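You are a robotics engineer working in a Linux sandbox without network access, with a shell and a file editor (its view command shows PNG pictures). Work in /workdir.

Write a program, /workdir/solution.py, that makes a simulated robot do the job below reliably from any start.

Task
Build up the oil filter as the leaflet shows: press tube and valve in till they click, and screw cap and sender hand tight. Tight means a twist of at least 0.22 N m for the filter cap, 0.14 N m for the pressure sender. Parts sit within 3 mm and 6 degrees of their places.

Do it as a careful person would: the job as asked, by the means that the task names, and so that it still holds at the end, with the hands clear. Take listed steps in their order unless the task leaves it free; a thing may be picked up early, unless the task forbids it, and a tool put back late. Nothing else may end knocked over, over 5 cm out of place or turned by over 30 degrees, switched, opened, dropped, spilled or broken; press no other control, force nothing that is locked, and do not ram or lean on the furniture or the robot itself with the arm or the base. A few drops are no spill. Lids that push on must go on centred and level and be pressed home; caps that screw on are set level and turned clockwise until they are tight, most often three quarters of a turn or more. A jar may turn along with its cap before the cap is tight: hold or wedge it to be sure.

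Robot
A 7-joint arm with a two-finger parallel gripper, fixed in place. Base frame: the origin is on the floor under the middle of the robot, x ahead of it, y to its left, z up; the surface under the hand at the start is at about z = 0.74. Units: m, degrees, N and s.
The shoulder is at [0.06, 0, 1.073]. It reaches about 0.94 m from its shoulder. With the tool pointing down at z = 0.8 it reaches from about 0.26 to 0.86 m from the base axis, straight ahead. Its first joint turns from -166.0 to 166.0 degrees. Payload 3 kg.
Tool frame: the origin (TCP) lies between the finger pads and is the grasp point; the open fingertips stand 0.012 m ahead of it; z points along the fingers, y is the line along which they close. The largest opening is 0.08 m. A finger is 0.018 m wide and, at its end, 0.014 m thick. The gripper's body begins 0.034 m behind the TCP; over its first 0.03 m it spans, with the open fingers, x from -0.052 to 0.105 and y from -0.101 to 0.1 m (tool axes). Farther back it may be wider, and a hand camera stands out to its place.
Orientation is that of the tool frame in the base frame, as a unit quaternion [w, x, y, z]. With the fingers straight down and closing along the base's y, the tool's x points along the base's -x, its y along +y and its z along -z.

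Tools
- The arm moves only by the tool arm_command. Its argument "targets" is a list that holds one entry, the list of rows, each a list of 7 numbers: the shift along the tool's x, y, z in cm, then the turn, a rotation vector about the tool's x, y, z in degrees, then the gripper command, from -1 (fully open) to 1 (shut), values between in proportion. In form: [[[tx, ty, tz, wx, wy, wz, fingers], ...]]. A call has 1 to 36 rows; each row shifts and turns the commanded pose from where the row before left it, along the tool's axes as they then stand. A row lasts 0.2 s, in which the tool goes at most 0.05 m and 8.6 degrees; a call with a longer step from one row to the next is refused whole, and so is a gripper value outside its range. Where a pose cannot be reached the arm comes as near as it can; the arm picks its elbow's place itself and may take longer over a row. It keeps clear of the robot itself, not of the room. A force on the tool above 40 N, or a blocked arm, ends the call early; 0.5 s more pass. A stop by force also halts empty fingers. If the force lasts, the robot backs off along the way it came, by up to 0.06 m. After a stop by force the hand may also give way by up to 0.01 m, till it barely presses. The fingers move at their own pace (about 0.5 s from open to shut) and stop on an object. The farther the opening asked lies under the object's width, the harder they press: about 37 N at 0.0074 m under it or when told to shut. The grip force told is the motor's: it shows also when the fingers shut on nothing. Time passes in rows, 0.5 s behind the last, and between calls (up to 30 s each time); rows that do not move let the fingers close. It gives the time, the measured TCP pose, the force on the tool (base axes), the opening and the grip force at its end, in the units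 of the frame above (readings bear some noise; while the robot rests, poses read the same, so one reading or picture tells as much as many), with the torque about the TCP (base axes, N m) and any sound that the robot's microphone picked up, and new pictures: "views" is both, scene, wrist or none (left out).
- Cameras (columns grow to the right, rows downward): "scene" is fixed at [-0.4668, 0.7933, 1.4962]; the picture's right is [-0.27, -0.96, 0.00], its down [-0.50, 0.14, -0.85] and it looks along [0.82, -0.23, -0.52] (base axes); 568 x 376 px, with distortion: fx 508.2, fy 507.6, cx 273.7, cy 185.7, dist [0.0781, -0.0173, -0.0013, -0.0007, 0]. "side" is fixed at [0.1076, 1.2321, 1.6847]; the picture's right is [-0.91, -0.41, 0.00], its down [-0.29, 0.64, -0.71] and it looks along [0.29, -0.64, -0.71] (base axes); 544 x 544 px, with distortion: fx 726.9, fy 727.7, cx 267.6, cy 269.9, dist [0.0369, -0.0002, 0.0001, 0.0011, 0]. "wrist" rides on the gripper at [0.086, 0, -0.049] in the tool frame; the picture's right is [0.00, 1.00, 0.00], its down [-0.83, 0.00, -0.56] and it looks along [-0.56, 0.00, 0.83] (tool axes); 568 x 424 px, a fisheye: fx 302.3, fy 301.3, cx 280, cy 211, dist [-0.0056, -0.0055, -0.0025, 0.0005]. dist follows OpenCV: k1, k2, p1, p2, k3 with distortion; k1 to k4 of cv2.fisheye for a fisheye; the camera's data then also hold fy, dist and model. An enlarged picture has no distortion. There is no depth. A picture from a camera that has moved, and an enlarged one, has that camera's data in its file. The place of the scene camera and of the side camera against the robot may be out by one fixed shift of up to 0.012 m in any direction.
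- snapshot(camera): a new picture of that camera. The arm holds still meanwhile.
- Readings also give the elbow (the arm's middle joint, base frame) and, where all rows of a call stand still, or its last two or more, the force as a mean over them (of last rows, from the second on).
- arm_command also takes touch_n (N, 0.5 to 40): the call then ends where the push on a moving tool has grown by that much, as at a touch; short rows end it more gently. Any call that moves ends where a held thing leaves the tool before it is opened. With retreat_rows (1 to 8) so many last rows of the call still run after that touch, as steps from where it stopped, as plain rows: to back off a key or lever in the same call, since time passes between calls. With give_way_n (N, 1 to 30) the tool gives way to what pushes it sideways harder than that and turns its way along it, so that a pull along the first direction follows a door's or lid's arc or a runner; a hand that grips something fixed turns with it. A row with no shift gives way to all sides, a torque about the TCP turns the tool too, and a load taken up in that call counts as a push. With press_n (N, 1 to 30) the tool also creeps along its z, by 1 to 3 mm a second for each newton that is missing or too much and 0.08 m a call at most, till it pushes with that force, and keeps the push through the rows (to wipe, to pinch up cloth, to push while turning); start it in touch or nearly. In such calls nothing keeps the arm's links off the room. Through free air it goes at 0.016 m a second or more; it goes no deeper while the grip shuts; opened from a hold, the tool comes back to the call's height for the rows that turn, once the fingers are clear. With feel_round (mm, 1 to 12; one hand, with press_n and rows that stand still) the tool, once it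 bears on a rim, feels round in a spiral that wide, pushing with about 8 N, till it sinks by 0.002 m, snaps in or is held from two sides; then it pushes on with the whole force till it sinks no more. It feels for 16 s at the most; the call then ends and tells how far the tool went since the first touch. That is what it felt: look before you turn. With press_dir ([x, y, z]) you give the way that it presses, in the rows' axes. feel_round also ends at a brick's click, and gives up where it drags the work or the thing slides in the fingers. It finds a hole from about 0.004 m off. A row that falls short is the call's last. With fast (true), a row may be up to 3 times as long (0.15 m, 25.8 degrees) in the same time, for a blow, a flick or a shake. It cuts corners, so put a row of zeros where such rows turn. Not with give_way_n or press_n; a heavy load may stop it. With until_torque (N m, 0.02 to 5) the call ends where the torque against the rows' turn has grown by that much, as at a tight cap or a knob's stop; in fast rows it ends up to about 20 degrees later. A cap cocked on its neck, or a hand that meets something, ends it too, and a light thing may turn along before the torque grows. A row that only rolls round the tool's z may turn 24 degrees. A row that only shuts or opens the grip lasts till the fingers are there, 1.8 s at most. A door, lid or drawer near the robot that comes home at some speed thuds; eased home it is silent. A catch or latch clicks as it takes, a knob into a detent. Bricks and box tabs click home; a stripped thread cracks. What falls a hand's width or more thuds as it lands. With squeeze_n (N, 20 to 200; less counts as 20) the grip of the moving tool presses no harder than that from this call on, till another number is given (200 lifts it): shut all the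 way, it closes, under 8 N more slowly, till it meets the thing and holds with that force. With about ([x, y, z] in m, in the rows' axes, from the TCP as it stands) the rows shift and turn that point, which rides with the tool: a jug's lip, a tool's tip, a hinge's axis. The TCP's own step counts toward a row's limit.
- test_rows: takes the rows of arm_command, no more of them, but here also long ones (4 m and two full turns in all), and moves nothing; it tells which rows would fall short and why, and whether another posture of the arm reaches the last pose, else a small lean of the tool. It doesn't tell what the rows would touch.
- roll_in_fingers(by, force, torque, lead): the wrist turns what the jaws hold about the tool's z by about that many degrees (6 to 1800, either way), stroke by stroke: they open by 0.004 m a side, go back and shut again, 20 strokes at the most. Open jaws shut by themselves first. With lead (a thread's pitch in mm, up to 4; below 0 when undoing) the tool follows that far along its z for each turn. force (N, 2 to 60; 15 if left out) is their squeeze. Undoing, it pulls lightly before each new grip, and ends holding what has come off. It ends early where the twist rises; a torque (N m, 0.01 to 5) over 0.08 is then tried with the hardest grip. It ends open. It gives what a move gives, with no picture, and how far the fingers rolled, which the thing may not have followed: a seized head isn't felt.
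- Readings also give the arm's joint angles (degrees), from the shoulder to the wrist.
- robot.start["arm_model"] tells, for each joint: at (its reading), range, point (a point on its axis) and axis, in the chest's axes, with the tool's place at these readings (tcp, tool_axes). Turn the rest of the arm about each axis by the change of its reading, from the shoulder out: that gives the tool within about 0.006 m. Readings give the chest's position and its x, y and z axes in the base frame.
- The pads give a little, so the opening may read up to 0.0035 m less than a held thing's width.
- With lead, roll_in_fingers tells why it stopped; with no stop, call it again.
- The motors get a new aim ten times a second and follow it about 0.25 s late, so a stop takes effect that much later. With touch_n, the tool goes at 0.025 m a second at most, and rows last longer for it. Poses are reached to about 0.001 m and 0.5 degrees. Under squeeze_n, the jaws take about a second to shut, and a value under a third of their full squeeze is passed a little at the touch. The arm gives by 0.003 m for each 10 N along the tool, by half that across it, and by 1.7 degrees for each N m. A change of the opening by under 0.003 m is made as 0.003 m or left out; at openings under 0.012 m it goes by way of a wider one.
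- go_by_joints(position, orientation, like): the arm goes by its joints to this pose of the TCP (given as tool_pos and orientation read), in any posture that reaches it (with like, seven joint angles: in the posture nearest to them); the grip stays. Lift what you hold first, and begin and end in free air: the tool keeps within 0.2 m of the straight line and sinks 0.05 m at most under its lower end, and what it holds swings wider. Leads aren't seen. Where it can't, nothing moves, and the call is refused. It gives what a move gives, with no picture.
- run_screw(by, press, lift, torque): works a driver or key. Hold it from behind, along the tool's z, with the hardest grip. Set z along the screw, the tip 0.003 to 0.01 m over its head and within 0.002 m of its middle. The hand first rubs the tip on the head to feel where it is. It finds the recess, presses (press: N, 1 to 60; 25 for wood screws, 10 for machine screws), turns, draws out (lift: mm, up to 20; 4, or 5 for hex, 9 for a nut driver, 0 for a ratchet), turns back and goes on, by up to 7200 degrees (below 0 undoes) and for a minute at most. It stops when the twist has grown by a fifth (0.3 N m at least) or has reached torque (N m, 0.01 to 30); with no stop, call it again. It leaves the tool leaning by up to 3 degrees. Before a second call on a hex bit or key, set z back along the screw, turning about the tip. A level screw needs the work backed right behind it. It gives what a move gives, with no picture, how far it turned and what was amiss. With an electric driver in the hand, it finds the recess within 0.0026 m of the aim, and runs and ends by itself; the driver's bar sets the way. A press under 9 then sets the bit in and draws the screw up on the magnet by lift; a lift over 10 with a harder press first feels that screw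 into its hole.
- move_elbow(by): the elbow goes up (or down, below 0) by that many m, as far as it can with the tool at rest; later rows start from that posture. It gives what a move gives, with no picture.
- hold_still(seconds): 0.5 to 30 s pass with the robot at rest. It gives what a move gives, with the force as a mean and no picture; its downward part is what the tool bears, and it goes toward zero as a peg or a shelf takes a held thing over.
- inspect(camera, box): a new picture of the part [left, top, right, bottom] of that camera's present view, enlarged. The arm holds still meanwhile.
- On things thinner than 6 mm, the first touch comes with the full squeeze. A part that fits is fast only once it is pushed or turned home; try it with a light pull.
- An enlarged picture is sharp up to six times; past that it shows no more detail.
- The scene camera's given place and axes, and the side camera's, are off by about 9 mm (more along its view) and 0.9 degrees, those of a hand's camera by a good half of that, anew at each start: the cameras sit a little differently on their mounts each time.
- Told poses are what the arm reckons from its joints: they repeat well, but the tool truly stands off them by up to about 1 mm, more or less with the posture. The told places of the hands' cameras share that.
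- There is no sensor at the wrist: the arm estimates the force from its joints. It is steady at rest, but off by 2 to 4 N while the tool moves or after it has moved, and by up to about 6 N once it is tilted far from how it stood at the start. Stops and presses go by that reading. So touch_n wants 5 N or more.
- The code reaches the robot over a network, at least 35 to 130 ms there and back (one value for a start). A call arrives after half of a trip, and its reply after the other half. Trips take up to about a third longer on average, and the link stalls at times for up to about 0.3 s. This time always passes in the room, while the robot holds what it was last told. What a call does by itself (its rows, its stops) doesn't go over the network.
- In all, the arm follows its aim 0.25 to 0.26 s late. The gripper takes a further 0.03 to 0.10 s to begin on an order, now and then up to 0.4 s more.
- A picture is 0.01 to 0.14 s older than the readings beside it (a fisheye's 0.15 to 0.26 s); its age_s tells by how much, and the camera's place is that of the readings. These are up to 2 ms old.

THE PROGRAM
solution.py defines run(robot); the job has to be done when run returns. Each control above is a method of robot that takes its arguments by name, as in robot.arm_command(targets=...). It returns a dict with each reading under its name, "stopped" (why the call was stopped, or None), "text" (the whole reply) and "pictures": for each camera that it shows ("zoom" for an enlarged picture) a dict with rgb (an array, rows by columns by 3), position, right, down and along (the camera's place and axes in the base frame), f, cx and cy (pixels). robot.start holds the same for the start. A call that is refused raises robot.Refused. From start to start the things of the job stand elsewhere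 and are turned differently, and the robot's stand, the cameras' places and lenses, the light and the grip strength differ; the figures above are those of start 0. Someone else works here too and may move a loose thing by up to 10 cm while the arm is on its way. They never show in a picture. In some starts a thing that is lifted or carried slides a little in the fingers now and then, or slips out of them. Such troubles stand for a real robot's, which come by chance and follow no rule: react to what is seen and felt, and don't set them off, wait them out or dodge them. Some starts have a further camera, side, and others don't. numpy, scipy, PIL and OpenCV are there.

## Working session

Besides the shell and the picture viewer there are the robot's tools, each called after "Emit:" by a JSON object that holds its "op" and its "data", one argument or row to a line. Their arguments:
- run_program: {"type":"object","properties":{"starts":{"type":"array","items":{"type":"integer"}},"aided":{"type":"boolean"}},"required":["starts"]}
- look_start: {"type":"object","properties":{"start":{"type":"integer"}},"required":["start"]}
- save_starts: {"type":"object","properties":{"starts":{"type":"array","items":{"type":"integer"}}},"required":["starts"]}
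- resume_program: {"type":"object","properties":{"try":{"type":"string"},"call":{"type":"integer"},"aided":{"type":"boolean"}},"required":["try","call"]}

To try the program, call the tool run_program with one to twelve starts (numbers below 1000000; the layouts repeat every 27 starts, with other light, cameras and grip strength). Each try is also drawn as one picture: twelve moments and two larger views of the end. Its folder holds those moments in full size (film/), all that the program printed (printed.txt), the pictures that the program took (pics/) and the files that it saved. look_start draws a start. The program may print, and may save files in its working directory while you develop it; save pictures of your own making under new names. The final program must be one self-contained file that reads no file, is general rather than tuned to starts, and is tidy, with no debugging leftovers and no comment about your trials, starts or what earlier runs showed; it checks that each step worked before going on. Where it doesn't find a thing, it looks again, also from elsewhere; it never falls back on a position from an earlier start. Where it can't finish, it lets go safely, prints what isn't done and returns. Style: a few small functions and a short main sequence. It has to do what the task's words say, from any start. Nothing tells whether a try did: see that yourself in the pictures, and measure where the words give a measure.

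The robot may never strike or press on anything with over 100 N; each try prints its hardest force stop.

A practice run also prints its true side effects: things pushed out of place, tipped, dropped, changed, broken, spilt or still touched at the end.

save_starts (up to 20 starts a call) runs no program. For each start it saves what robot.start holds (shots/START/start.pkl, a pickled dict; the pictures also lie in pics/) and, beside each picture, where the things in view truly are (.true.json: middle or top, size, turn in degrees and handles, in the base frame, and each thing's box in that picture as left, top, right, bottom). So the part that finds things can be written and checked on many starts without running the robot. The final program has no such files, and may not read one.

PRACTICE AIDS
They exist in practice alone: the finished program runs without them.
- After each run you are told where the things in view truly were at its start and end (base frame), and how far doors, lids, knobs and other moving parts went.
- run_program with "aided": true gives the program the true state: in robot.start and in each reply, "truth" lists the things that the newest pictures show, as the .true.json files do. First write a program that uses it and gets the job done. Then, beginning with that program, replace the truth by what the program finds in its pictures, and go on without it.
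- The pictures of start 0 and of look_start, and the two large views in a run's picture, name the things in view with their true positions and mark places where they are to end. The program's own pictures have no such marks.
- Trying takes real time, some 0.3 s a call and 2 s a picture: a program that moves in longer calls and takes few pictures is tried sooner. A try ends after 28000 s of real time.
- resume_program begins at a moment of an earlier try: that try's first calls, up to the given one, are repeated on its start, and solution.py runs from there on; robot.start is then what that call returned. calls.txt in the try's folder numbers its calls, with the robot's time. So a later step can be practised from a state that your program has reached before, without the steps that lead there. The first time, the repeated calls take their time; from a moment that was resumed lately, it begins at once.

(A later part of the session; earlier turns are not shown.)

```bash
cd /workdir && wc -l src/*.py dbg.py && cat src/a_base.py src/b_shapes.py src/c_models.py
```

```text
  155 src/a_base.py
  140 src/b_shapes.py
  108 src/c_models.py
  254 src/d_view.py
   95 src/f_arm.py
  159 src/g_move.py
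  236 src/h_find.py
  168 src/i_carry.py
  281 src/j_job.py
   52 dbg.py
 1648 total
from collections import namedtuple
from contextlib import suppress
from functools import cached_property, lru_cache
from itertools import product
from operator import itemgetter

import cv2
import numpy as np
from scipy import ndimage
from scipy.optimize import least_squares
from scipy.spatial import ConvexHull
from scipy.spatial.transform import Rotation

MM = 0.001
X, Y, Z = np.eye(3)
first = itemgetter(0)


class Trouble(Exception):
    """A step did not work out."""


class NoWay(Trouble):
    """The arm cannot get where it is wanted."""


class NotSeen(Trouble):
    def __init__(self, name):
        super().__init__(name + " was not found")


# ---------------------------------------------------------------- geometry

def unit(v):
    v = np.asarray(v, float)
    return v / np.linalg.norm(v, axis=-1, keepdims=True)


def turn(axis, degrees):
    return Rotation.from_rotvec(unit(axis) * np.radians(degrees)).as_matrix()


def heading(degrees):
    return np.array([np.cos(np.radians(degrees)), np.sin(np.radians(degrees)), 0.0])


def bearing(v):
    return float(np.degrees(np.arctan2(v[1], v[0])))


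def angle_between(a, b):
    return float(np.degrees(np.arccos(np.clip(unit(a) @ unit(b), -1, 1))))


def frame(z, x):
    """The axes whose third is z and whose first is as near to x as can be."""
    z = unit(z)
    x = unit(x - z * (z @ x))
    return np.column_stack([x, np.cross(z, x), z])


class Pose:
    """A place p and axes R; pose @ pose chains them, pose @ points maps points."""

    def __init__(self, p=(0, 0, 0), R=np.eye(3)):
        self.p, self.R = np.array(p, float), np.array(R, float)

    def __matmul__(self, other):
        if isinstance(other, Pose):
            return Pose(self.p + self.R @ other.p, self.R @ other.R)
        return np.asarray(other) @ self.R.T + self.p

    @property
    def inv(self):
        return Pose(-self.R.T @ self.p, self.R.T)

    @property
    def z(self):
        return self.R[:, 2]

    def shifted(self, by):
        return Pose(self.p + by, self.R)

    def nudged(self, step):
        """Shifted by step[:3] and turned about its own place by the rotation vector step[3:]."""
        return Pose(self.p + step[:3], Rotation.from_rotvec(step[3:]).as_matrix() @ self.R)

    def aimed(self, z):
        """Turned the shortest way till its third axis is z."""
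        return Pose(self.p, Rotation.align_vectors([z], [self.z])[0].as_matrix() @ self.R)

    def step_to(self, other):
        return np.r_[other.p - self.p, Rotation.from_matrix(other.R @ self.R.T).as_rotvec()]


def hand_axes(yaw, tilt=0.0):
    """Fingers down with the camera facing along yaw, then tipped forward by tilt."""
    return turn(Z, yaw) @ turn(Y, -tilt) @ np.diag([-1.0, 1.0, -1.0])


# ---------------------------------------------------------------- kinematics

class Kinematics:
    def __init__(self, start):
        model, chest = start["arm_model"], np.array(start["chest position"])
        self.zero = np.radians(model["at"])
        self.low, self.high = np.radians(model["range"]).T
        self.points, self.axes = np.array(model["point"]) + chest, unit(model["axis"])
        tool_axes = Rotation.from_matrix(np.array(model["tool_axes"]).T).as_matrix()
        self.tool = Pose(np.array(model["tcp"]) + chest, tool_axes)
        self.shoulder = self.points[1]

    def chain(self, q):
        """The tool's pose, and a point and the axis of each joint."""
        turns = Rotation.from_rotvec(self.axes * (q - self.zero)[:, None]).as_matrix()
        link, points, axes = Pose(), [], []
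        for point, axis, R in zip(self.points, self.axes, turns):
            points.append(link @ point)
            axes.append(link.R @ axis)
            link = link @ Pose(point - R @ point, R)
        return link @ self.tool, np.array(points), np.array(axes)

    def margin(self, q):
        """Degrees left to the nearest joint limit."""
        return float(np.degrees(np.minimum(q - self.low, self.high - q).min()))

    def solve(self, goal, q, ease=True):
        """Joint angles near q that reach the goal, or None; ease lets them drift off their limits."""
        weights = np.r_[1, 1, 1, 0.3, 0.3, 0.3]
        for i in range(60):
            tool, points, axes = self.chain(q)
            error = tool.step_to(goal) * weights
            if np.linalg.norm(error) < 2e-4 and (i > 14 or not ease):
                return q
            J = np.vstack([np.cross(axes, tool.p - points).T, axes.T]) * weights[:, None]
            inverse = J.T @ np.linalg.inv(J @ J.T + 1e-4 * np.eye(6))
            step = inverse @ error
            if ease and i < 14:
                push = np.maximum(0, self.low + 0.6 - q) - np.maximum(0, q - self.high + 0.6)
                push[[2, 4]] -= q[[2, 4]] * [0.25, 0.05]
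                step += push - inverse @ (J @ push)
            q = np.clip(q + step * min(1, 0.4 / np.abs(step).max()), self.low, self.high)
        return None

    def posture(self, goal):
        """An elbow-up posture for the goal, or None."""
        wrist = goal.p - 0.2 * goal.z - self.shoulder
        if np.linalg.norm(wrist) > 0.8:
            return None
        q = np.radians([bearing(wrist), 15, 0, 115, 0, 50, 0])
        tool = self.chain(q)[0]
        offset = tool.R.T @ goal.aimed(tool.z).R[:, 0]
        middle = (self.low[6] + self.high[6]) / 2
        q[6] = (np.arctan2(offset[1], offset[0]) - middle + np.pi) % (2 * np.pi) - np.pi + middle
        return self.solve(goal, np.clip(q, self.low, self.high))


# ---------------------------------------------------------------- shapes (given in mm, kept in m)

class Round:
    """A cone or cylinder about an upright axis. rims names the edges worth seeking:
    0 its foot, 1 its top, s its sides, b the mouth of its bore."""

    def __init__(self, z0, z1, r0, r1=None, bore=0.0, at=(0, 0), rims="", colour=None):
        self.z0, self.z1, self.r0, self.bore = z0 * MM, z1 * MM, r0 * MM, bore * MM
        self.r1 = self.r0 if r1 is None else r1 * MM
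        self.at, self.rims, self.colour = np.array([*at, 0]) * MM, rims, colour
        self.outline = np.vstack([circle(self.at + self.z0 * Z, self.r0)[0], circle(self.at + self.z1 * Z, self.r1)[0]])

    def distance(self, P):
        """About how far the points lie outside (below 0: inside)."""
        r, z = np.hypot(P[..., 0] - self.at[0], P[..., 1] - self.at[1]), P[..., 2]
        side = r - np.interp(z, [self.z0, self.z1], [self.r0, self.r1])
        if self.bore:
            side = np.maximum(side, self.bore - r)
        return outside(side, np.maximum(self.z0 - z, z - self.z1))

    def edges(self, eye):
        """Points on the edges as seen from the eye, and the edges' directions there."""
        circles = {"0": (self.r0, self.z0), "1": (self.r1, self.z1), "b": (self.bore, self.z1)}
        found = [circle(self.at + z * Z, r) for key, (r, z) in circles.items() if key in self.rims]
        to_eye = eye - self.at
        slope = (self.r1 - self.r0) / (self.z1 - self.z0)
        cosine = (self.r0 + slope * (to_eye[2] - self.z0)) / np.hypot(*to_eye[:2])
        if "s" in self.rims and abs(cosine) < 1:
            for sign in (-1, 1):
                out = heading(bearing(to_eye) + sign * np.degrees(np.arccos(cosine)))
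                found.append(line(self.at + self.z0 * Z + self.r0 * out, self.at + self.z1 * Z + self.r1 * out))
        return found


class Prism:
    """An upright prism on convex corners that run anticlockwise."""

    def __init__(self, z0, z1, corners, rims="", colour=None):
        self.z0, self.z1, self.rims, self.colour = z0 * MM, z1 * MM, rims, colour
        self.corners = np.c_[np.array(corners) * MM, np.zeros(len(corners))]
        self.normals = unit(np.cross(np.roll(self.corners, -1, 0) - self.corners, Z))
        self.offsets = (self.normals * self.corners).sum(1, keepdims=True)
        self.outline = np.vstack([self.corners + self.z0 * Z, self.corners + self.z1 * Z])

    def distance(self, P):
        side = (self.normals @ P.T - self.offsets).max(0)
        return outside(side, np.maximum(self.z0 - P[..., 2], P[..., 2] - self.z1))

    def edges(self, eye):
        found = []
        for a, b in zip(self.corners, np.roll(self.corners, -1, 0)):
            ends = {"0": (a + self.z0 * Z, b + self.z0 * Z), "1": (a + self.z1 * Z, b + self.z1 * Z),
                    "s": (a + self.z0 * Z, a + self.z1 * Z)}
            found += [line(*ends[key]) for key in self.rims]
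        return found


class Hoop:
    """A level ring of round cord that lies on z = 0."""

    def __init__(self, radius, cord, colour):
        self.radius, self.cord, self.colour = radius * MM, cord * MM, colour
        self.outline = Round(0, 2 * cord, radius + cord).outline

    def distance(self, P):
        return np.hypot(np.hypot(P[..., 0], P[..., 1]) - self.radius, P[..., 2] - self.cord) - self.cord

    def edges(self, eye):
        P, T = circle(self.cord * Z, self.radius)
        return [(P + side * self.cord * unit(np.cross(T, eye - P)), T) for side in (-1, 1)]


def outside(side, end):
    return np.hypot(np.maximum(side, 0), np.maximum(end, 0)) + np.minimum(np.maximum(side, end), 0)


def block(x0, x1, y0, y1, z0, z1, **look):
    return Prism(z0, z1, [(x0, y0), (x1, y0), (x1, y1), (x0, y1)], **look)


def hexagon(z0, z1, across_flats, **look):
    return Prism(z0, z1, [heading(30 + 60 * k)[:2] * across_flats / np.sqrt(3) for k in range(6)], **look)


def circle(centre, radius):
    a = np.linspace(0, 2 * np.pi, int(np.clip(radius / MM * 4, 24, 90)), endpoint=False)
    cos, sin = np.cos(a), np.sin(a)
    return centre + radius * np.array([cos, sin, 0 * a]).T, np.array([-sin, cos, 0 * a]).T


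def line(a, b):
    count = int(np.clip(np.linalg.norm(b - a) / (1.5 * MM), 1, 40))
    share = (np.arange(count)[:, None] + 0.5) / count
    return a + share * (b - a), np.tile(unit(b - a), (count, 1))


def lattice(low, high, step):
    return np.stack(np.meshgrid(*[np.arange(a, b, step) for a, b in zip(low, high)], indexing="ij"), -1)


class Shape:
    """A thing made of such pieces."""

    def __init__(self, *pieces):
        self.pieces = pieces
        self.outline = np.vstack([piece.outline for piece in pieces])
        self.middle = (self.outline.min(0) + self.outline.max(0)) / 2
        self.radius = np.linalg.norm(self.outline - self.middle, axis=1).max()

    def distance(self, P):
        return np.min([piece.distance(P) for piece in self.pieces], axis=0)

    def trace(self, P, rays, steps=16):
        """Follows the rays from the points: where each comes nearest to the shape, and how near."""
        nearest, gap = P, np.full(len(P), np.inf)
        for _ in range(steps):
            d = self.distance(P)
            nearest, gap = np.where(((d < gap) & (gap > 0))[:, None], P, nearest), np.minimum(d, gap)
            P = P + rays * (np.maximum(d, 0) + 0.5 * MM)[:, None]
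        return nearest, gap

    def hides(self, P, eye):
        rays = unit(eye - P)
        hidden = np.linalg.norm(np.cross(self.middle - P, rays), axis=1) < self.radius
        if hidden.any():
            hidden[hidden] = self.trace(P[hidden] + 0.8 * MM * rays[hidden], rays[hidden])[1] < -0.05 * MM
        return hidden

    @cached_property
    def skin(self):
        """Points all over the surface."""
        step = max(3 * MM, self.radius / 25)
        P = lattice(self.outline.min(0) - step / 2, self.outline.max(0) + step, step).reshape(-1, 3)
        P = P[np.abs(self.distance(P)) < 0.6 * step]
        for _ in range(2):
            slope = np.column_stack([self.distance(P + e) - self.distance(P - e) for e in np.eye(3) * 1e-4])
            P = P - unit(slope + 1e-12) * self.distance(P)[:, None]
        return np.vstack([P, self.outline])


# ---------------------------------------------------------------- the things of the job

OPEN = 0.08


class Hold(Pose):
    """The tool's pose on a part, with the part's width between the pads and the opening to come with."""

    def __init__(self, part, pose):
        super().__init__(pose.p, pose.R)
        across = pose.inv @ part.skin - 2 * MM * Z
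        self.width = np.ptp(across[(np.abs(across) < [9 * MM, OPEN / 2, 10 * MM]).all(1), 1])
        self.opening = min(OPEN, 1.1 * self.width + 7 * MM)


class Part(Shape):
    """A loose part, with its origin at its lower end. Lengths are given in mm and kept in m.

    rests: the ways it may lie, as the height of its middle and the tilt of its axis, on its side first;
    holds: the ways to hold it for putting it in, as the grip's height on it, the hand's tilt and the grip's x and y;
    seat: where it belongs, as x and z on the housing;
    mouth: how high its lower end is where it begins to go on or in, and sits: how high at the most once it has.
    """

    def __init__(self, name, pieces, rests, holds, seat, mouth, sits, squeeze=200):
        super().__init__(*pieces)
        self.name, self.squeeze = name, squeeze
        self.rests = [Pose(height * MM * Z, turn(Y, tilt)) @ Pose(-self.middle) for height, tilt in rests]
        self.holds = [Hold(self, Pose(np.array([x, y, height]) * MM, hand_axes(0, tilt))) for height, tilt, x, y in holds]
        self.seat, self.mouth, self.sits = np.array([seat[0], 0, seat[1]]) * MM, mouth * MM, sits * MM
        self.spins = range(0, 60, 10) if any(isinstance(piece, Prism) for piece in pieces) else [0]

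    @cached_property
    def spare_holds(self):
        """Holds across it or from end to end that serve only to move it aside."""
        tilts = sorted(np.arange(-180, 1, 22.5), key=lambda tilt: abs(tilt + 90))
        grips = [Pose(self.middle * share, hand_axes(0, tilt) @ turn(Z, side))
                 for share, tilt, side in product((1.4, 1), tilts, (0, 180))]
        if 2 * self.middle[2] < OPEN - 0.012:
            grips += [Pose(self.middle, hand_axes(0, -90) @ turn(Z, side)) for side in (90, -90)]
        poses = [grip @ Pose(-back * MM * Z) for back in (5, 8.5) for grip in grips]
        return [Hold(self, pose) for pose in poses if PALM.distance(pose.inv @ self.skin).min() > 2 * MM]


HOUSING = Shape(block(-61.5, 115, -54.6, 54.6, 0, 6, rims="1", colour="navy"),
                Round(6, 40, 38, bore=25, rims="1", colour="grey"),
                Round(40, 52.3, 27.3, bore=25, rims="1", colour="grey"),
                Round(52.3, 54, 27.3, 26.2, bore=25, rims="b", colour="grey"),
                Round(6, 34, 25, bore=6.6, rims="b", colour="grey"),
                Round(6, 33.7, 15, bore=5.2, at=(80, 0), rims="1b", colour="grey"),
                block(36, 68, -9, 9, 6, 27, colour="grey"),
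                *[Round(6, 28, 3.5, at=42 * heading(rib)[:2], colour="grey") for rib in (-110, -50, 50, 110, 180)],
                *[Round(6, 12, 6, at=bolt, colour="grey") for bolt in product((-50, 104.5), (-43.5, 43.5))])
BOARD = Shape(block(-40, 118, -45, 45, 0, 16, rims="01s"),
              block(-30, 30, 16.2, 21.6, 16, 24, rims="1"), block(-30, 30, -21.6, -16.2, 16, 24, rims="1"),
              Round(15.9, 16.01, 5.3, at=(58, 0), rims="1"), Round(15.9, 16.01, 4.7, at=(98, -24), rims="1"))
TUBE = Part("centre tube",
            [Round(0, 10, 5.5, rims="0s", colour="cream"), Round(10, 72.5, 8.9, bore=4.5, rims="0sb", colour="cream"),
             Round(72.5, 74, 9, 7.7, bore=5.7, rims="1", colour="cream")],
            rests=[(9, 90), (42.5, 0)],
            holds=[(54, 0, 0, 0), (56, 20, 0, 0), (56, -20, 0, 0), (58, 35, 0, 0), (52, -75, 7.5, 0), (54, -55, 8, 0)],
            seat=(0, 26), mouth=34, sits=32)
ELEMENT = Part("filter element",
               [Round(0, 3, 22.8, bore=10, rims="0", colour="black"), Round(3, 59, 22.4, bore=10, rims="s", colour="amber"),
                Round(59, 62, 22.8, bore=10.5, rims="01s", colour="black")],
               rests=[(22.8, 90), (31, 0)],
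               holds=[(54, 0, 0, 0), (54, 20, 0, 0), (54, -20, 0, 0), (54, 35, 0, 0), (42, -70, 2, 0), (48, -50, 3, 0)],
               seat=(0, 36), mouth=100, sits=39, squeeze=20)
VALVE = Part("bypass valve",
             [Round(0, 10, 4.1, rims="0s", colour="amber"), Round(10, 11.5, 11, rims="0", colour="amber"),
              Round(11.5, 19.5, 10.3, colour="cream"), Round(19.5, 20.5, 11, rims="0", colour="amber"),
              Round(20.5, 21, 11, 10.5, rims="1", colour="amber")],
             rests=[(11, 90), (10.7, 0), (9.9, 50), (10.5, 180)],
             holds=[(22, 0, 0, 0), (24, 20, 0, 0), (24, -20, 0, 0), (24, 35, 0, 0), (23, -40, 3, 0), (21, -75, 6, 0),
                    (22.5, -55, 5, 0), (23, -55, 7, 0), (25, 0, 0, 0)],
             seat=(0, 91), mouth=100, sits=97)
RING = Part("sealing ring", [Hoop(30, 2, colour="green")],
            rests=[(2, 0), (26, 0)],
            holds=[(height, tilt, 0, y) for height, tilt in ((11, 0), (12, 20), (12.7, 0)) for y in (30, -30)],
            seat=(0, 40), mouth=102, sits=42, squeeze=20)
CAP = Part("filter cap",
           [Round(0, 8.5, 33.2, bore=28, rims="01s", colour="black"), Round(8.5, 66, 32.3, bore=28, rims="s", colour="black"),
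            Round(66, 72, 32.3, 30.5, colour="black"), Round(72, 77, 30.5, 25.8, rims="1", colour="black"),
            hexagon(77, 93, 27, rims="01s", colour="black")],
           rests=[(33, 90), (46.5, 0)],
           holds=[(66, 0, 0, 0), (50, -70, 6, 0), (44, -85, 5, 0), (58, -55, 6, 0), (62, -40, 5, 0)],
           seat=(0, 45), mouth=54, sits=56)
SENDER = Part("pressure sender",
              [Round(0, 9.2, 4.4, rims="s", colour="amber"), hexagon(9.2, 20.2, 24, rims="01s", colour="amber"),
               Round(20.2, 25.2, 10.3, rims="1s", colour="amber"), Round(25.2, 41.6, 9.45, rims="s", colour="blue"),
               Round(41.6, 43, 9.45, 8, rims="1", colour="blue"), Round(43, 49, 6.45, bore=4.3, rims="1sb", colour="blue")],
              rests=[(11, 96), (24.5, 0)],
              holds=[(37.5, -78, 7.5, 0), (39.5, -65, 8.5, 0), (36.5, -86, 7, 0), (41, -35, 0, 0)],
              seat=(80, 25), mouth=33.7, sits=32.8)
PARTS = [TUBE, ELEMENT, VALVE, RING, CAP, SENDER]

PALM = Shape(block(-19, 19, -101, 101, -45, -34), block(-24, 24, -101, 101, -60, -45), block(-32, 32, -101, 101, -105, -60),
             block(-52, -19, -15, 15, -82, -45), block(74, 114, -14, 14, -82, -41), block(30, 55, -8, 8, -105, -75),
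             block(55, 80, -8, 8, -92, -60), block(-27, 27, -88, 0, -140, -108), Round(-270, -105, 48))


@lru_cache(maxsize=None)
def fingers(opening):
    half = opening / 2 / MM
    return Shape(*[block(-9, 9, *sorted([side * (half + a), side * (half + b)]), z0, z1)
                   for side in (-1, 1) for a, b, z0, z1 in ((0, 14, -8, 12), (3, 20, -17, -8), (8, 28, -36, -17))])
```

```bash
cd /workdir && cat src/d_view.py src/f_arm.py
```

```text
# ---------------------------------------------------------------- pictures

CAMERA = Pose([0.086, 0, -0.049], frame(np.array([-0.5617, 0, 0.8273]), Y))

# Colours against that of the table, as logarithms: brightness, red over green, green over blue; then their spreads.
COLOURS = {"wood": (-0.1, 0.0, 0.0, 0.3, 0.05, 0.06), "white": (0.5, -0.2, -0.28, 0.2, 0.05, 0.07),
           "grey": (-0.25, -0.23, -0.3, 0.35, 0.06, 0.08), "black": (-0.9, -0.22, -0.3, 0.3, 0.08, 0.1),
           "navy": (-0.45, -0.42, -0.52, 0.25, 0.07, 0.08), "blue": (-0.2, -0.65, -0.8, 0.35, 0.15, 0.15),
           "green": (-0.2, -0.55, 0.0, 0.25, 0.2, 0.1), "cream": (0.15, -0.17, -0.15, 0.3, 0.05, 0.07),
           "amber": (-0.5, 0.02, 0.3, 0.45, 0.08, 0.18)}


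def tones(rgb):
    r, g, b = np.moveaxis(np.log(np.float32(rgb) + 10), -1, 0)
    return np.stack([(r + g + b) / 3, r - g, g - b], -1)


def lens_pixels(lens, P):
    """Where points, given in the camera's frame, show in its picture."""
    if lens.get("model") == "fisheye":
        r = np.hypot(P[..., :1], P[..., 1:2]) + 1e-9
        angle = np.arctan2(r, P[..., 2:])
        flat = P[..., :2] * (angle * np.polyval([*lens["dist"][::-1], 1], np.minimum(angle ** 2, 2)) / r)
    else:
        flat = P[..., :2] / np.maximum(P[..., 2:], 1e-3)
    return flat * [lens["f"], lens.get("fy", lens["f"])] + [lens["cx"], lens["cy"]]


class View:
    """A picture of the hand's camera, with the hand's pose and opening, the camera's mount and the table's tones."""

    def __init__(self, picture, tool_pos, opening, mount, table):
        self.lens, self.rgb, self.opening, self.table = picture, picture["rgb"], opening, table
        axes = np.column_stack([picture[key] for key in ("right", "down", "along")])
        self.tool = Pose(tool_pos, Rotation.from_matrix(axes).as_matrix() @ CAMERA.R.T)
        self.camera = self.tool @ mount

    def pixels(self, P):
        return lens_pixels(self.lens, self.camera.inv @ P)

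    def cover(self, things, margin):
        """The mask of the pixels that these shapes take up in these poses."""
        mask = np.zeros(self.rgb.shape[:2], np.uint8)
        for shape, pose in things:
            for piece in shape.pieces:
                corners = pose @ piece.outline
                spots = self.pixels(np.vstack([corners, (corners[:, None] + corners[:8]).reshape(-1, 3) / 2]))
                cv2.fillConvexPoly(mask, cv2.convexHull(np.int32(spots.clip(-1e4, 1e4))), 1)
        return cv2.dilate(mask, np.ones((2 * margin + 1,) * 2)) > 0

    @cached_property
    def colours(self):
        """How likely each pixel is of each of the COLOURS; all 0 where the hand is in the way, and on the border."""
        means, spreads = np.float32(list(COLOURS.values())).reshape(-1, 2, 3).transpose(1, 0, 2)
        own = tones(cv2.GaussianBlur(self.rgb, (0, 0), 0.7)) - self.table
        likely = (1 + (((own[:, :, None] - means) / spreads) ** 2).sum(-1) / 8) ** -5.5 / spreads.prod(1)
        likely /= likely.sum(-1, keepdims=True)
        likely[self.cover([(fingers(self.opening), self.tool)], 6)] = 0
        likely[(self.rgb.max(-1) < 6)] = 0
        likely[[0, -1]] = likely[:, [0, -1]] = 0
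        return likely

    def spots(self, P):
        """The rows and columns of the points' pixels."""
        u, v = np.moveaxis(self.pixels(P) + 0.5, -1, 0).astype(int)
        return v.clip(0, self.rgb.shape[0] - 1), u.clip(0, self.rgb.shape[1] - 1)

    def shows(self, P, colour):
        """How likely the points show in this colour."""
        return self.colours[(*self.spots(P), list(COLOURS).index(colour))]

    @cached_property
    def soft(self):
        return cv2.GaussianBlur(np.log(np.float32(self.rgb) + 25), (0, 0), 0.9)

    @cached_property
    def ridges(self):
        """How clearly an edge runs through each pixel, for eight directions along it."""
        dx, dy = (cv2.Sobel(self.soft, -1, *order, scale=1 / 8) for order in ((1, 0), (0, 1)))
        cos, sin, _ = np.float32([heading(22.5 * k) for k in range(8)]).T
        across = np.dstack([(dx * dx).sum(2), (dx * dy).sum(2), (dy * dy).sum(2)]) @ [sin ** 2, -2 * sin * cos, cos ** 2]
        steepest = across.max(-1) + 1e-9
        crest = (steepest / cv2.dilate(steepest, np.ones((3, 3)))) ** 3 * steepest / (steepest + 0.03 ** 2)
        return crest[..., None] * np.square(np.square(across / steepest[..., None]))

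    def contrast(self, spots, normals, reach):
        """How sharply the colour changes at each pixel along the normals, from -reach to reach."""
        along = np.arange(-reach - 1, reach + 2)[None, :, None] * normals[:, None]
        total = 0
        for side in (-1.5, 0, 1.5):
            grid = np.float32(spots[:, None] + along + side * normals[:, None, ::-1] * [1, -1])
            total += cv2.remap(self.soft, grid[..., 0], grid[..., 1], cv2.INTER_LINEAR, borderMode=cv2.BORDER_REPLICATE)
        return np.linalg.norm(total[:, 2:] - total[:, :-2], axis=2) / 6


# ---------------------------------------------------------------- fitting a shape to edges

def visible_edges(shape, pose, view, others):
    """Points on the shape's edges that the view shows, and their directions, in the shape's frame."""
    eye = view.camera.p
    found = [edge for piece in shape.pieces for edge in piece.edges(pose.inv @ eye)]
    P, T = (np.vstack(column) for column in zip(*found))
    spots = view.pixels(pose @ P)
    keep = ((spots > 4) & (spots < np.array(view.rgb.shape[1::-1]) - 5)).all(1)
    for blocker, place in ((shape, pose), (fingers(view.opening), view.tool), *others):
        keep[keep] = ~blocker.hides(place.inv @ (pose @ P[keep]), place.inv @ eye)
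    return P[keep], T[keep]


class Track:
    """The contrast across a shape's edges in one view, and how the edges move when the shape goes its ways."""

    def __init__(self, shape, pose, ways, view, spread, others):
        P, T = visible_edges(shape, pose, view, others)
        self.size = len(P)
        if not self.size:
            return
        spots = view.pixels(pose @ P)
        normals = unit(view.pixels(pose @ (P + 1e-4 * T)) - spots)[:, ::-1] * [1, -1]
        self.slopes = 1e3 * np.column_stack([((view.pixels(pose.nudged(way / 1e3) @ P) - spots) * normals).sum(1)
                                             for way in ways])
        self.sigma = max(1.0, spread * view.lens["f"] / np.linalg.norm(view.camera.p - pose @ shape.middle))
        reach = int(3 * self.sigma + 3)
        self.offsets = np.arange(-reach, reach + 1)
        contrast = view.contrast(spots, normals, reach)
        peaks = ndimage.maximum_filter1d(contrast, 5, axis=1)
        self.strength = (contrast / (peaks + 1e-6)) ** 6 * peaks ** 2 / (peaks ** 2 + 0.04 ** 2)

    def pull(self, step):
        """Where each edge point is drawn to (pixels), and how firmly."""
        near = self.strength * np.exp(-0.5 * ((self.offsets - (self.slopes @ step)[:, None]) / self.sigma) ** 2)
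        total = near.sum(1) + 1e-9
        return near @ self.offsets / total, total / (total + 0.5) / self.sigma ** 2

    def found(self, step):
        near = np.abs(self.offsets - (self.slopes @ step)[:, None]) < 1.6 * self.sigma
        return (self.strength * near).max(1) > 0.3


def align(shape, guess, ways, views, spread, others=(), rounds=6):
    """Moves a shape's edges onto those of the pictures; returns its pose and the share of the edges that were found.

    ways are the nudges by which the guess may be off, and spread (m) is how far off the edges may be at first.
    Others may hide the shape.
    """
    x, score = np.zeros(len(ways)), 0.0
    for blur in np.geomspace(spread, 0.25 * MM, rounds):
        tracks = [Track(shape, guess.nudged(x @ ways), ways, view, blur, others) for view in views]
        tracks = [track for track in tracks if track.size]
        if not tracks:
            return guess, 0.0
        step = np.zeros(len(ways))
        for _ in range(6):
            A, b = np.eye(len(ways)) * 0.5, -0.5 * x
            for track in tracks:
                aim, weight = track.pull(step)
                A = A + track.slopes.T @ (track.slopes * weight[:, None])
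                b = b + track.slopes.T @ (aim * weight)
            step = np.linalg.solve(A, b)
        x = x + step
        score = np.concatenate([track.found(step) for track in tracks]).mean()
    return guess.nudged(x @ ways), score


def edge_scores(shape, guess, nudges, views, others, slack):
    """How well the shape's edges show, give or take the slack (m), with each of the nudges."""
    scores, turns = 0, Rotation.from_rotvec(nudges[:, 3:]).as_matrix() @ guess.R
    for view in views:
        P, T = (rows[::len(rows) // 150 + 1] for rows in visible_edges(shape, guess, view, others))
        du, dv = (view.pixels(guess @ (P + 1e-4 * T)) - view.pixels(guess @ P)).T
        directions = np.rint(np.degrees(np.arctan2(dv, du)) / 22.5).astype(int) % 8
        window = (2 * round(slack * view.lens["f"] / np.linalg.norm(view.camera.p - guess @ shape.middle)) + 1,) * 2
        ridges = cv2.blur(cv2.dilate(view.ridges, np.ones(window)), window)
        rows, columns = view.spots(P @ turns.transpose(0, 2, 1) + (guess.p + nudges[:, :3])[:, None])
        scores = scores + ridges[rows, columns, directions].sum(1) / max(len(P), 1) / len(views)
    return scores


def fit(part, guess, pivot, reach, views, others, give=(0.4,) * 6):
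    """The part's pose in the views, and the share of its edges that were found. It is sought up to reach off the
    guess, in mm along the pivot's axes and in degrees about them, and then refined with that much give."""
    shifts, turns = pivot.R.T * MM, pivot.R.T * np.radians(1)
    ways = np.block([[shifts, 0 * shifts], [np.cross(turns, guess.p - pivot.p), turns]])
    lever = np.linalg.norm(guess @ part.outline - pivot.p, axis=1).max()
    units = np.repeat([1, np.degrees(MM / lever)], 3)
    strides = (2, 1) if np.prod(reach / units + 1) < 4000 else (4, 2, 1)
    counts, spans = np.zeros((1, 6)), np.ceil(reach / units) // strides[0]
    for stride in strides:
        counts = np.unique((counts[:, None] + stride * lattice(-spans, spans + 1, 1).reshape(-1, 6)).reshape(-1, 6), axis=0)
        scores = edge_scores(part, guess, counts * units @ ways, views, others, 0.5 * stride * MM)
        counts, spans = counts[np.argsort(0.008 * np.linalg.norm(counts, axis=1) - scores)[:12]], np.sign(reach)
    pose = guess.nudged(counts[0] * units @ ways)
    ways = np.vstack([ways * np.array(give)[:, None], np.r_[0, 0, 0, 0.1 * pose.z]])
    return max((align(part, pose @ Pose(R=turn(Z, spin)), ways, views, 0.6 * MM, others, 3) for spin in part.spins),
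               key=itemgetter(1))


# ---------------------------------------------------------------- seeking a shape by its colours

def template(shape, pose, eye, count):
    """About so many points that the eye sees on the shape and just beside it: the points, the colours of the
    pieces there, and whether they are on it."""
    sight = Pose(eye, frame(pose @ shape.middle - eye, X))
    outline = sight.inv @ (pose @ shape.outline)
    flat, margin = outline[:, :2] / outline[:, 2:], 3 * MM + shape.radius / 8
    low, high = flat.min(0) - margin / outline[:, 2].min(), flat.max(0) + margin / outline[:, 2].min()
    flat = lattice(low, high, np.sqrt((high - low).prod() / 500)).reshape(-1, 2)
    P = (pose.inv @ sight) @ (np.c_[flat, np.ones(len(flat))] * outline[:, 2].min())
    P, gap = shape.trace(P, unit(P - pose.inv @ eye))
    chosen = np.flatnonzero((gap < 0) | (gap > 2 * MM) & (gap < 2 * MM + margin))
    chosen = chosen[np.argsort(np.arange(len(chosen)) * 0.618034 % 1)[:count]]
    colours = np.array([list(COLOURS).index(piece.colour) for piece in shape.pieces])
    nearest = np.argmin([piece.distance(P[chosen]) for piece in shape.pieces], axis=0)
    return pose @ P[chosen], colours[nearest], gap[chosen] < 0


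def likeness(shape, pose, shifts, views, count):
    """How well the views' colours suit the shape in this pose with each of the shifts: 1 at the best."""
    suits, seen = np.zeros((2, len(shifts))), np.zeros((2, len(shifts)))
    for view in views:
        P, colours, on = template(shape, pose, view.camera.p, count)
        rows, columns = view.spots(shifts[:, None] + P)
        sides = np.float32([on, ~on]) / np.maximum([[on.sum()], [(~on).sum()]], 1)
        suits += sides @ view.colours[rows, columns, colours].T
        seen += sides @ (view.colours[rows, columns, 0] > 0).T
    on, beside = suits / np.maximum(seen, 0.5 * len(views))
    return on - beside


def scan(shape, rest, yaws, cells, views, best=3):
    """The likeliest poses of a shape that rests like this on one of the cells, with their likeness."""
    def search(cells, yaws, count):
        middle = cells.mean(0)
        poses = [Pose(middle, turn(Z, yaw)) @ rest for yaw in yaws]
        scores = np.array([likeness(shape, pose, cells - middle, views, count) for pose in poses])
        return scores.max(0), np.asarray(yaws)[scores.argmax(0)]

    own = sorted({list(COLOURS).index(piece.colour) for piece in shape.pieces})
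    probes = rest @ shape.skin[::len(shape.skin) // 12] * 0.8
    hints = sum(view.colours[..., own].sum(-1)[view.spots(cells[:, None] + probes)].mean(1) for view in views)
    cells = cells[np.argsort(-hints)[:3000]]
    rough, found = search(cells, yaws[::2], 60)[0], []
    around = lattice([-4, -4, 0], [5, 5, 1], 1).reshape(-1, 3)
    while len(found) < best and rough.max() > -1:
        peak = cells[rough.argmax()]
        rough[np.linalg.norm(cells - peak, axis=1) < shape.radius] = -1
        near = peak + around * shape.radius / 8
        scores, turns = search(near, yaws, 120)
        near, yaw = near[scores.argmax()] + around * shape.radius / 40, turns[scores.argmax()]
        scores, turns = search(near, yaw + np.arange(-8, 9, 4) * (len(yaws) > 1), 250)
        found.append((scores.max(), Pose(near[scores.argmax()], turn(Z, turns[scores.argmax()])) @ rest))
    return sorted(found, key=first, reverse=True)


# ---------------------------------------------------------------- the arm

ROW_UNITS = np.repeat([100, 180 / np.pi], 3)
SWING = np.radians([60, 40, 60, 50, 60, 50, 180])


class Arm:
    """The robot's controls. pose is where the tool is, aim where it has been told to be;
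    load is the part that it carries, hold how that was taken, and held its pose in the tool's frame."""

    def __init__(self, robot):
        self.robot, self.kin = robot, Kinematics(robot.start)
        self.lens, self.mount, self.opening = robot.start["pictures"]["wrist"], CAMERA, OPEN
        seen = tones(self.lens["rgb"]).reshape(-1, 3)
        warmth = seen[:, 1] + seen[:, 2]
        self.table = np.median(seen[warmth > np.percentile(warmth, 97) - 0.25], axis=0)
        self.load, self.hold, self.held, self.clicked = None, None, None, False
        self.note(robot.start)
        self.aim = self.pose

    def note(self, reply):
        w, x, y, z = reply["orientation"]
        self.pose = Pose(reply["tool_pos"], Rotation.from_quat([x, y, z, w]).as_matrix())
        self.q, self.width = np.radians(reply["joint angles"]), reply["width"]
        self.force, self.torque = np.array(reply["force"]), np.array(reply["wrist_torque"])
        self.stopped = reply["stopped"]
        self.clicked |= any(sound in str(reply.get("heard")) for sound in ("snap", "click"))

    def follow(self, poses, **options):
        """Leads the tool through the poses, one a row, till they end or it is stopped."""
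        rows = []
        for pose in poses:
            row = np.round((self.aim.step_to(pose).reshape(2, 3) @ self.aim.R).ravel() * ROW_UNITS, 2)
            self.aim = self.aim @ Pose().nudged(row / ROW_UNITS)
            rows.append([*row.tolist(), float(np.clip(1 - 2 * self.opening / OPEN, -1, 1))])
        for i in range(0, len(rows), 36):
            self.note(self.robot.arm_command(targets=[rows[i:i + 36]], **options))
            if self.stopped:
                break
        if self.stopped or "press_n" in options:
            self.aim = self.pose

    def line(self, goal, pace=0.03, spin=7.0, rest=0, **options):
        """Moves the tool straight to the goal, by at most pace (m) and spin (degrees) a row."""
        whole = self.aim.step_to(goal)
        count = int(max(np.linalg.norm(whole[:3]) / pace, np.degrees(np.linalg.norm(whole[3:])) / spin)) + 1
        self.follow([self.aim.nudged(whole * k / count) for k in range(1, count + 1)] + [goal] * rest, **options)

    def shift(self, by, pace=0.03, **options):
        self.line(self.aim.shifted(by), pace, **options)

    def swing(self, goal, q):
        """Moves by the joints to the goal, in the posture q."""
        stages = np.linspace(self.q, q, int(np.abs((q - self.q) / SWING).max()) + 2)[1:]
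        for pose, stage in zip([self.kin.chain(stage)[0] for stage in stages[:-1]] + [goal], stages):
            x, y, z, w = Rotation.from_matrix(pose.R).as_quat().tolist()
            try:
                self.note(self.robot.go_by_joints(position=pose.p.tolist(), orientation=[w, x, y, z],
                                                  like=np.degrees(stage).tolist()))
            except self.robot.Refused as refusal:
                raise NoWay(f"the arm cannot swing there: {refusal}") from refusal
            self.aim = self.pose if self.stopped else pose
            if self.stopped:
                break

    def grip(self, opening, squeeze=200):
        self.opening = opening
        self.follow([self.aim] * 3, squeeze_n=squeeze)

    def press(self, force, along=(0, 0, 0), **options):
        """Presses down with this force, while sliding along."""
        steps = np.linspace(np.zeros(3), along, int(np.linalg.norm(along) / (4 * MM)) + 6)
        self.follow([self.aim.shifted(step) for step in steps], press_n=force, press_dir=(-self.aim.R[2]).tolist(), **options)

    def ease_off(self):
        """Lifts the tool till it no longer presses down."""
        for _ in range(4):
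            if self.force[2] > 3:
                self.shift(self.force[2] * 0.4 * MM * Z, 3 * MM, rest=1)
        self.aim = self.pose

    def look(self, at=None, radius=None):
        """A picture of the hand's camera: all that it sees, or enlarged round a point."""
        if at is None:
            picture = self.robot.snapshot(camera="wrist")["pictures"]["wrist"]
        else:
            seen = (self.pose @ self.mount).inv @ at
            middle = lens_pixels(self.lens, seen)
            half = max(45, self.lens["f"] * np.arctan2(radius, np.linalg.norm(seen)))
            size = np.array(self.lens["rgb"].shape[1::-1])
            box = np.r_[np.clip(middle - half, 0, size - 20), np.clip(middle + half, 20, size)]
            picture = self.robot.inspect(camera="wrist", box=box.round().astype(int).tolist())["pictures"]["zoom"]
        return View(picture, self.pose.p, round(self.width, 3), self.mount, self.table)
```

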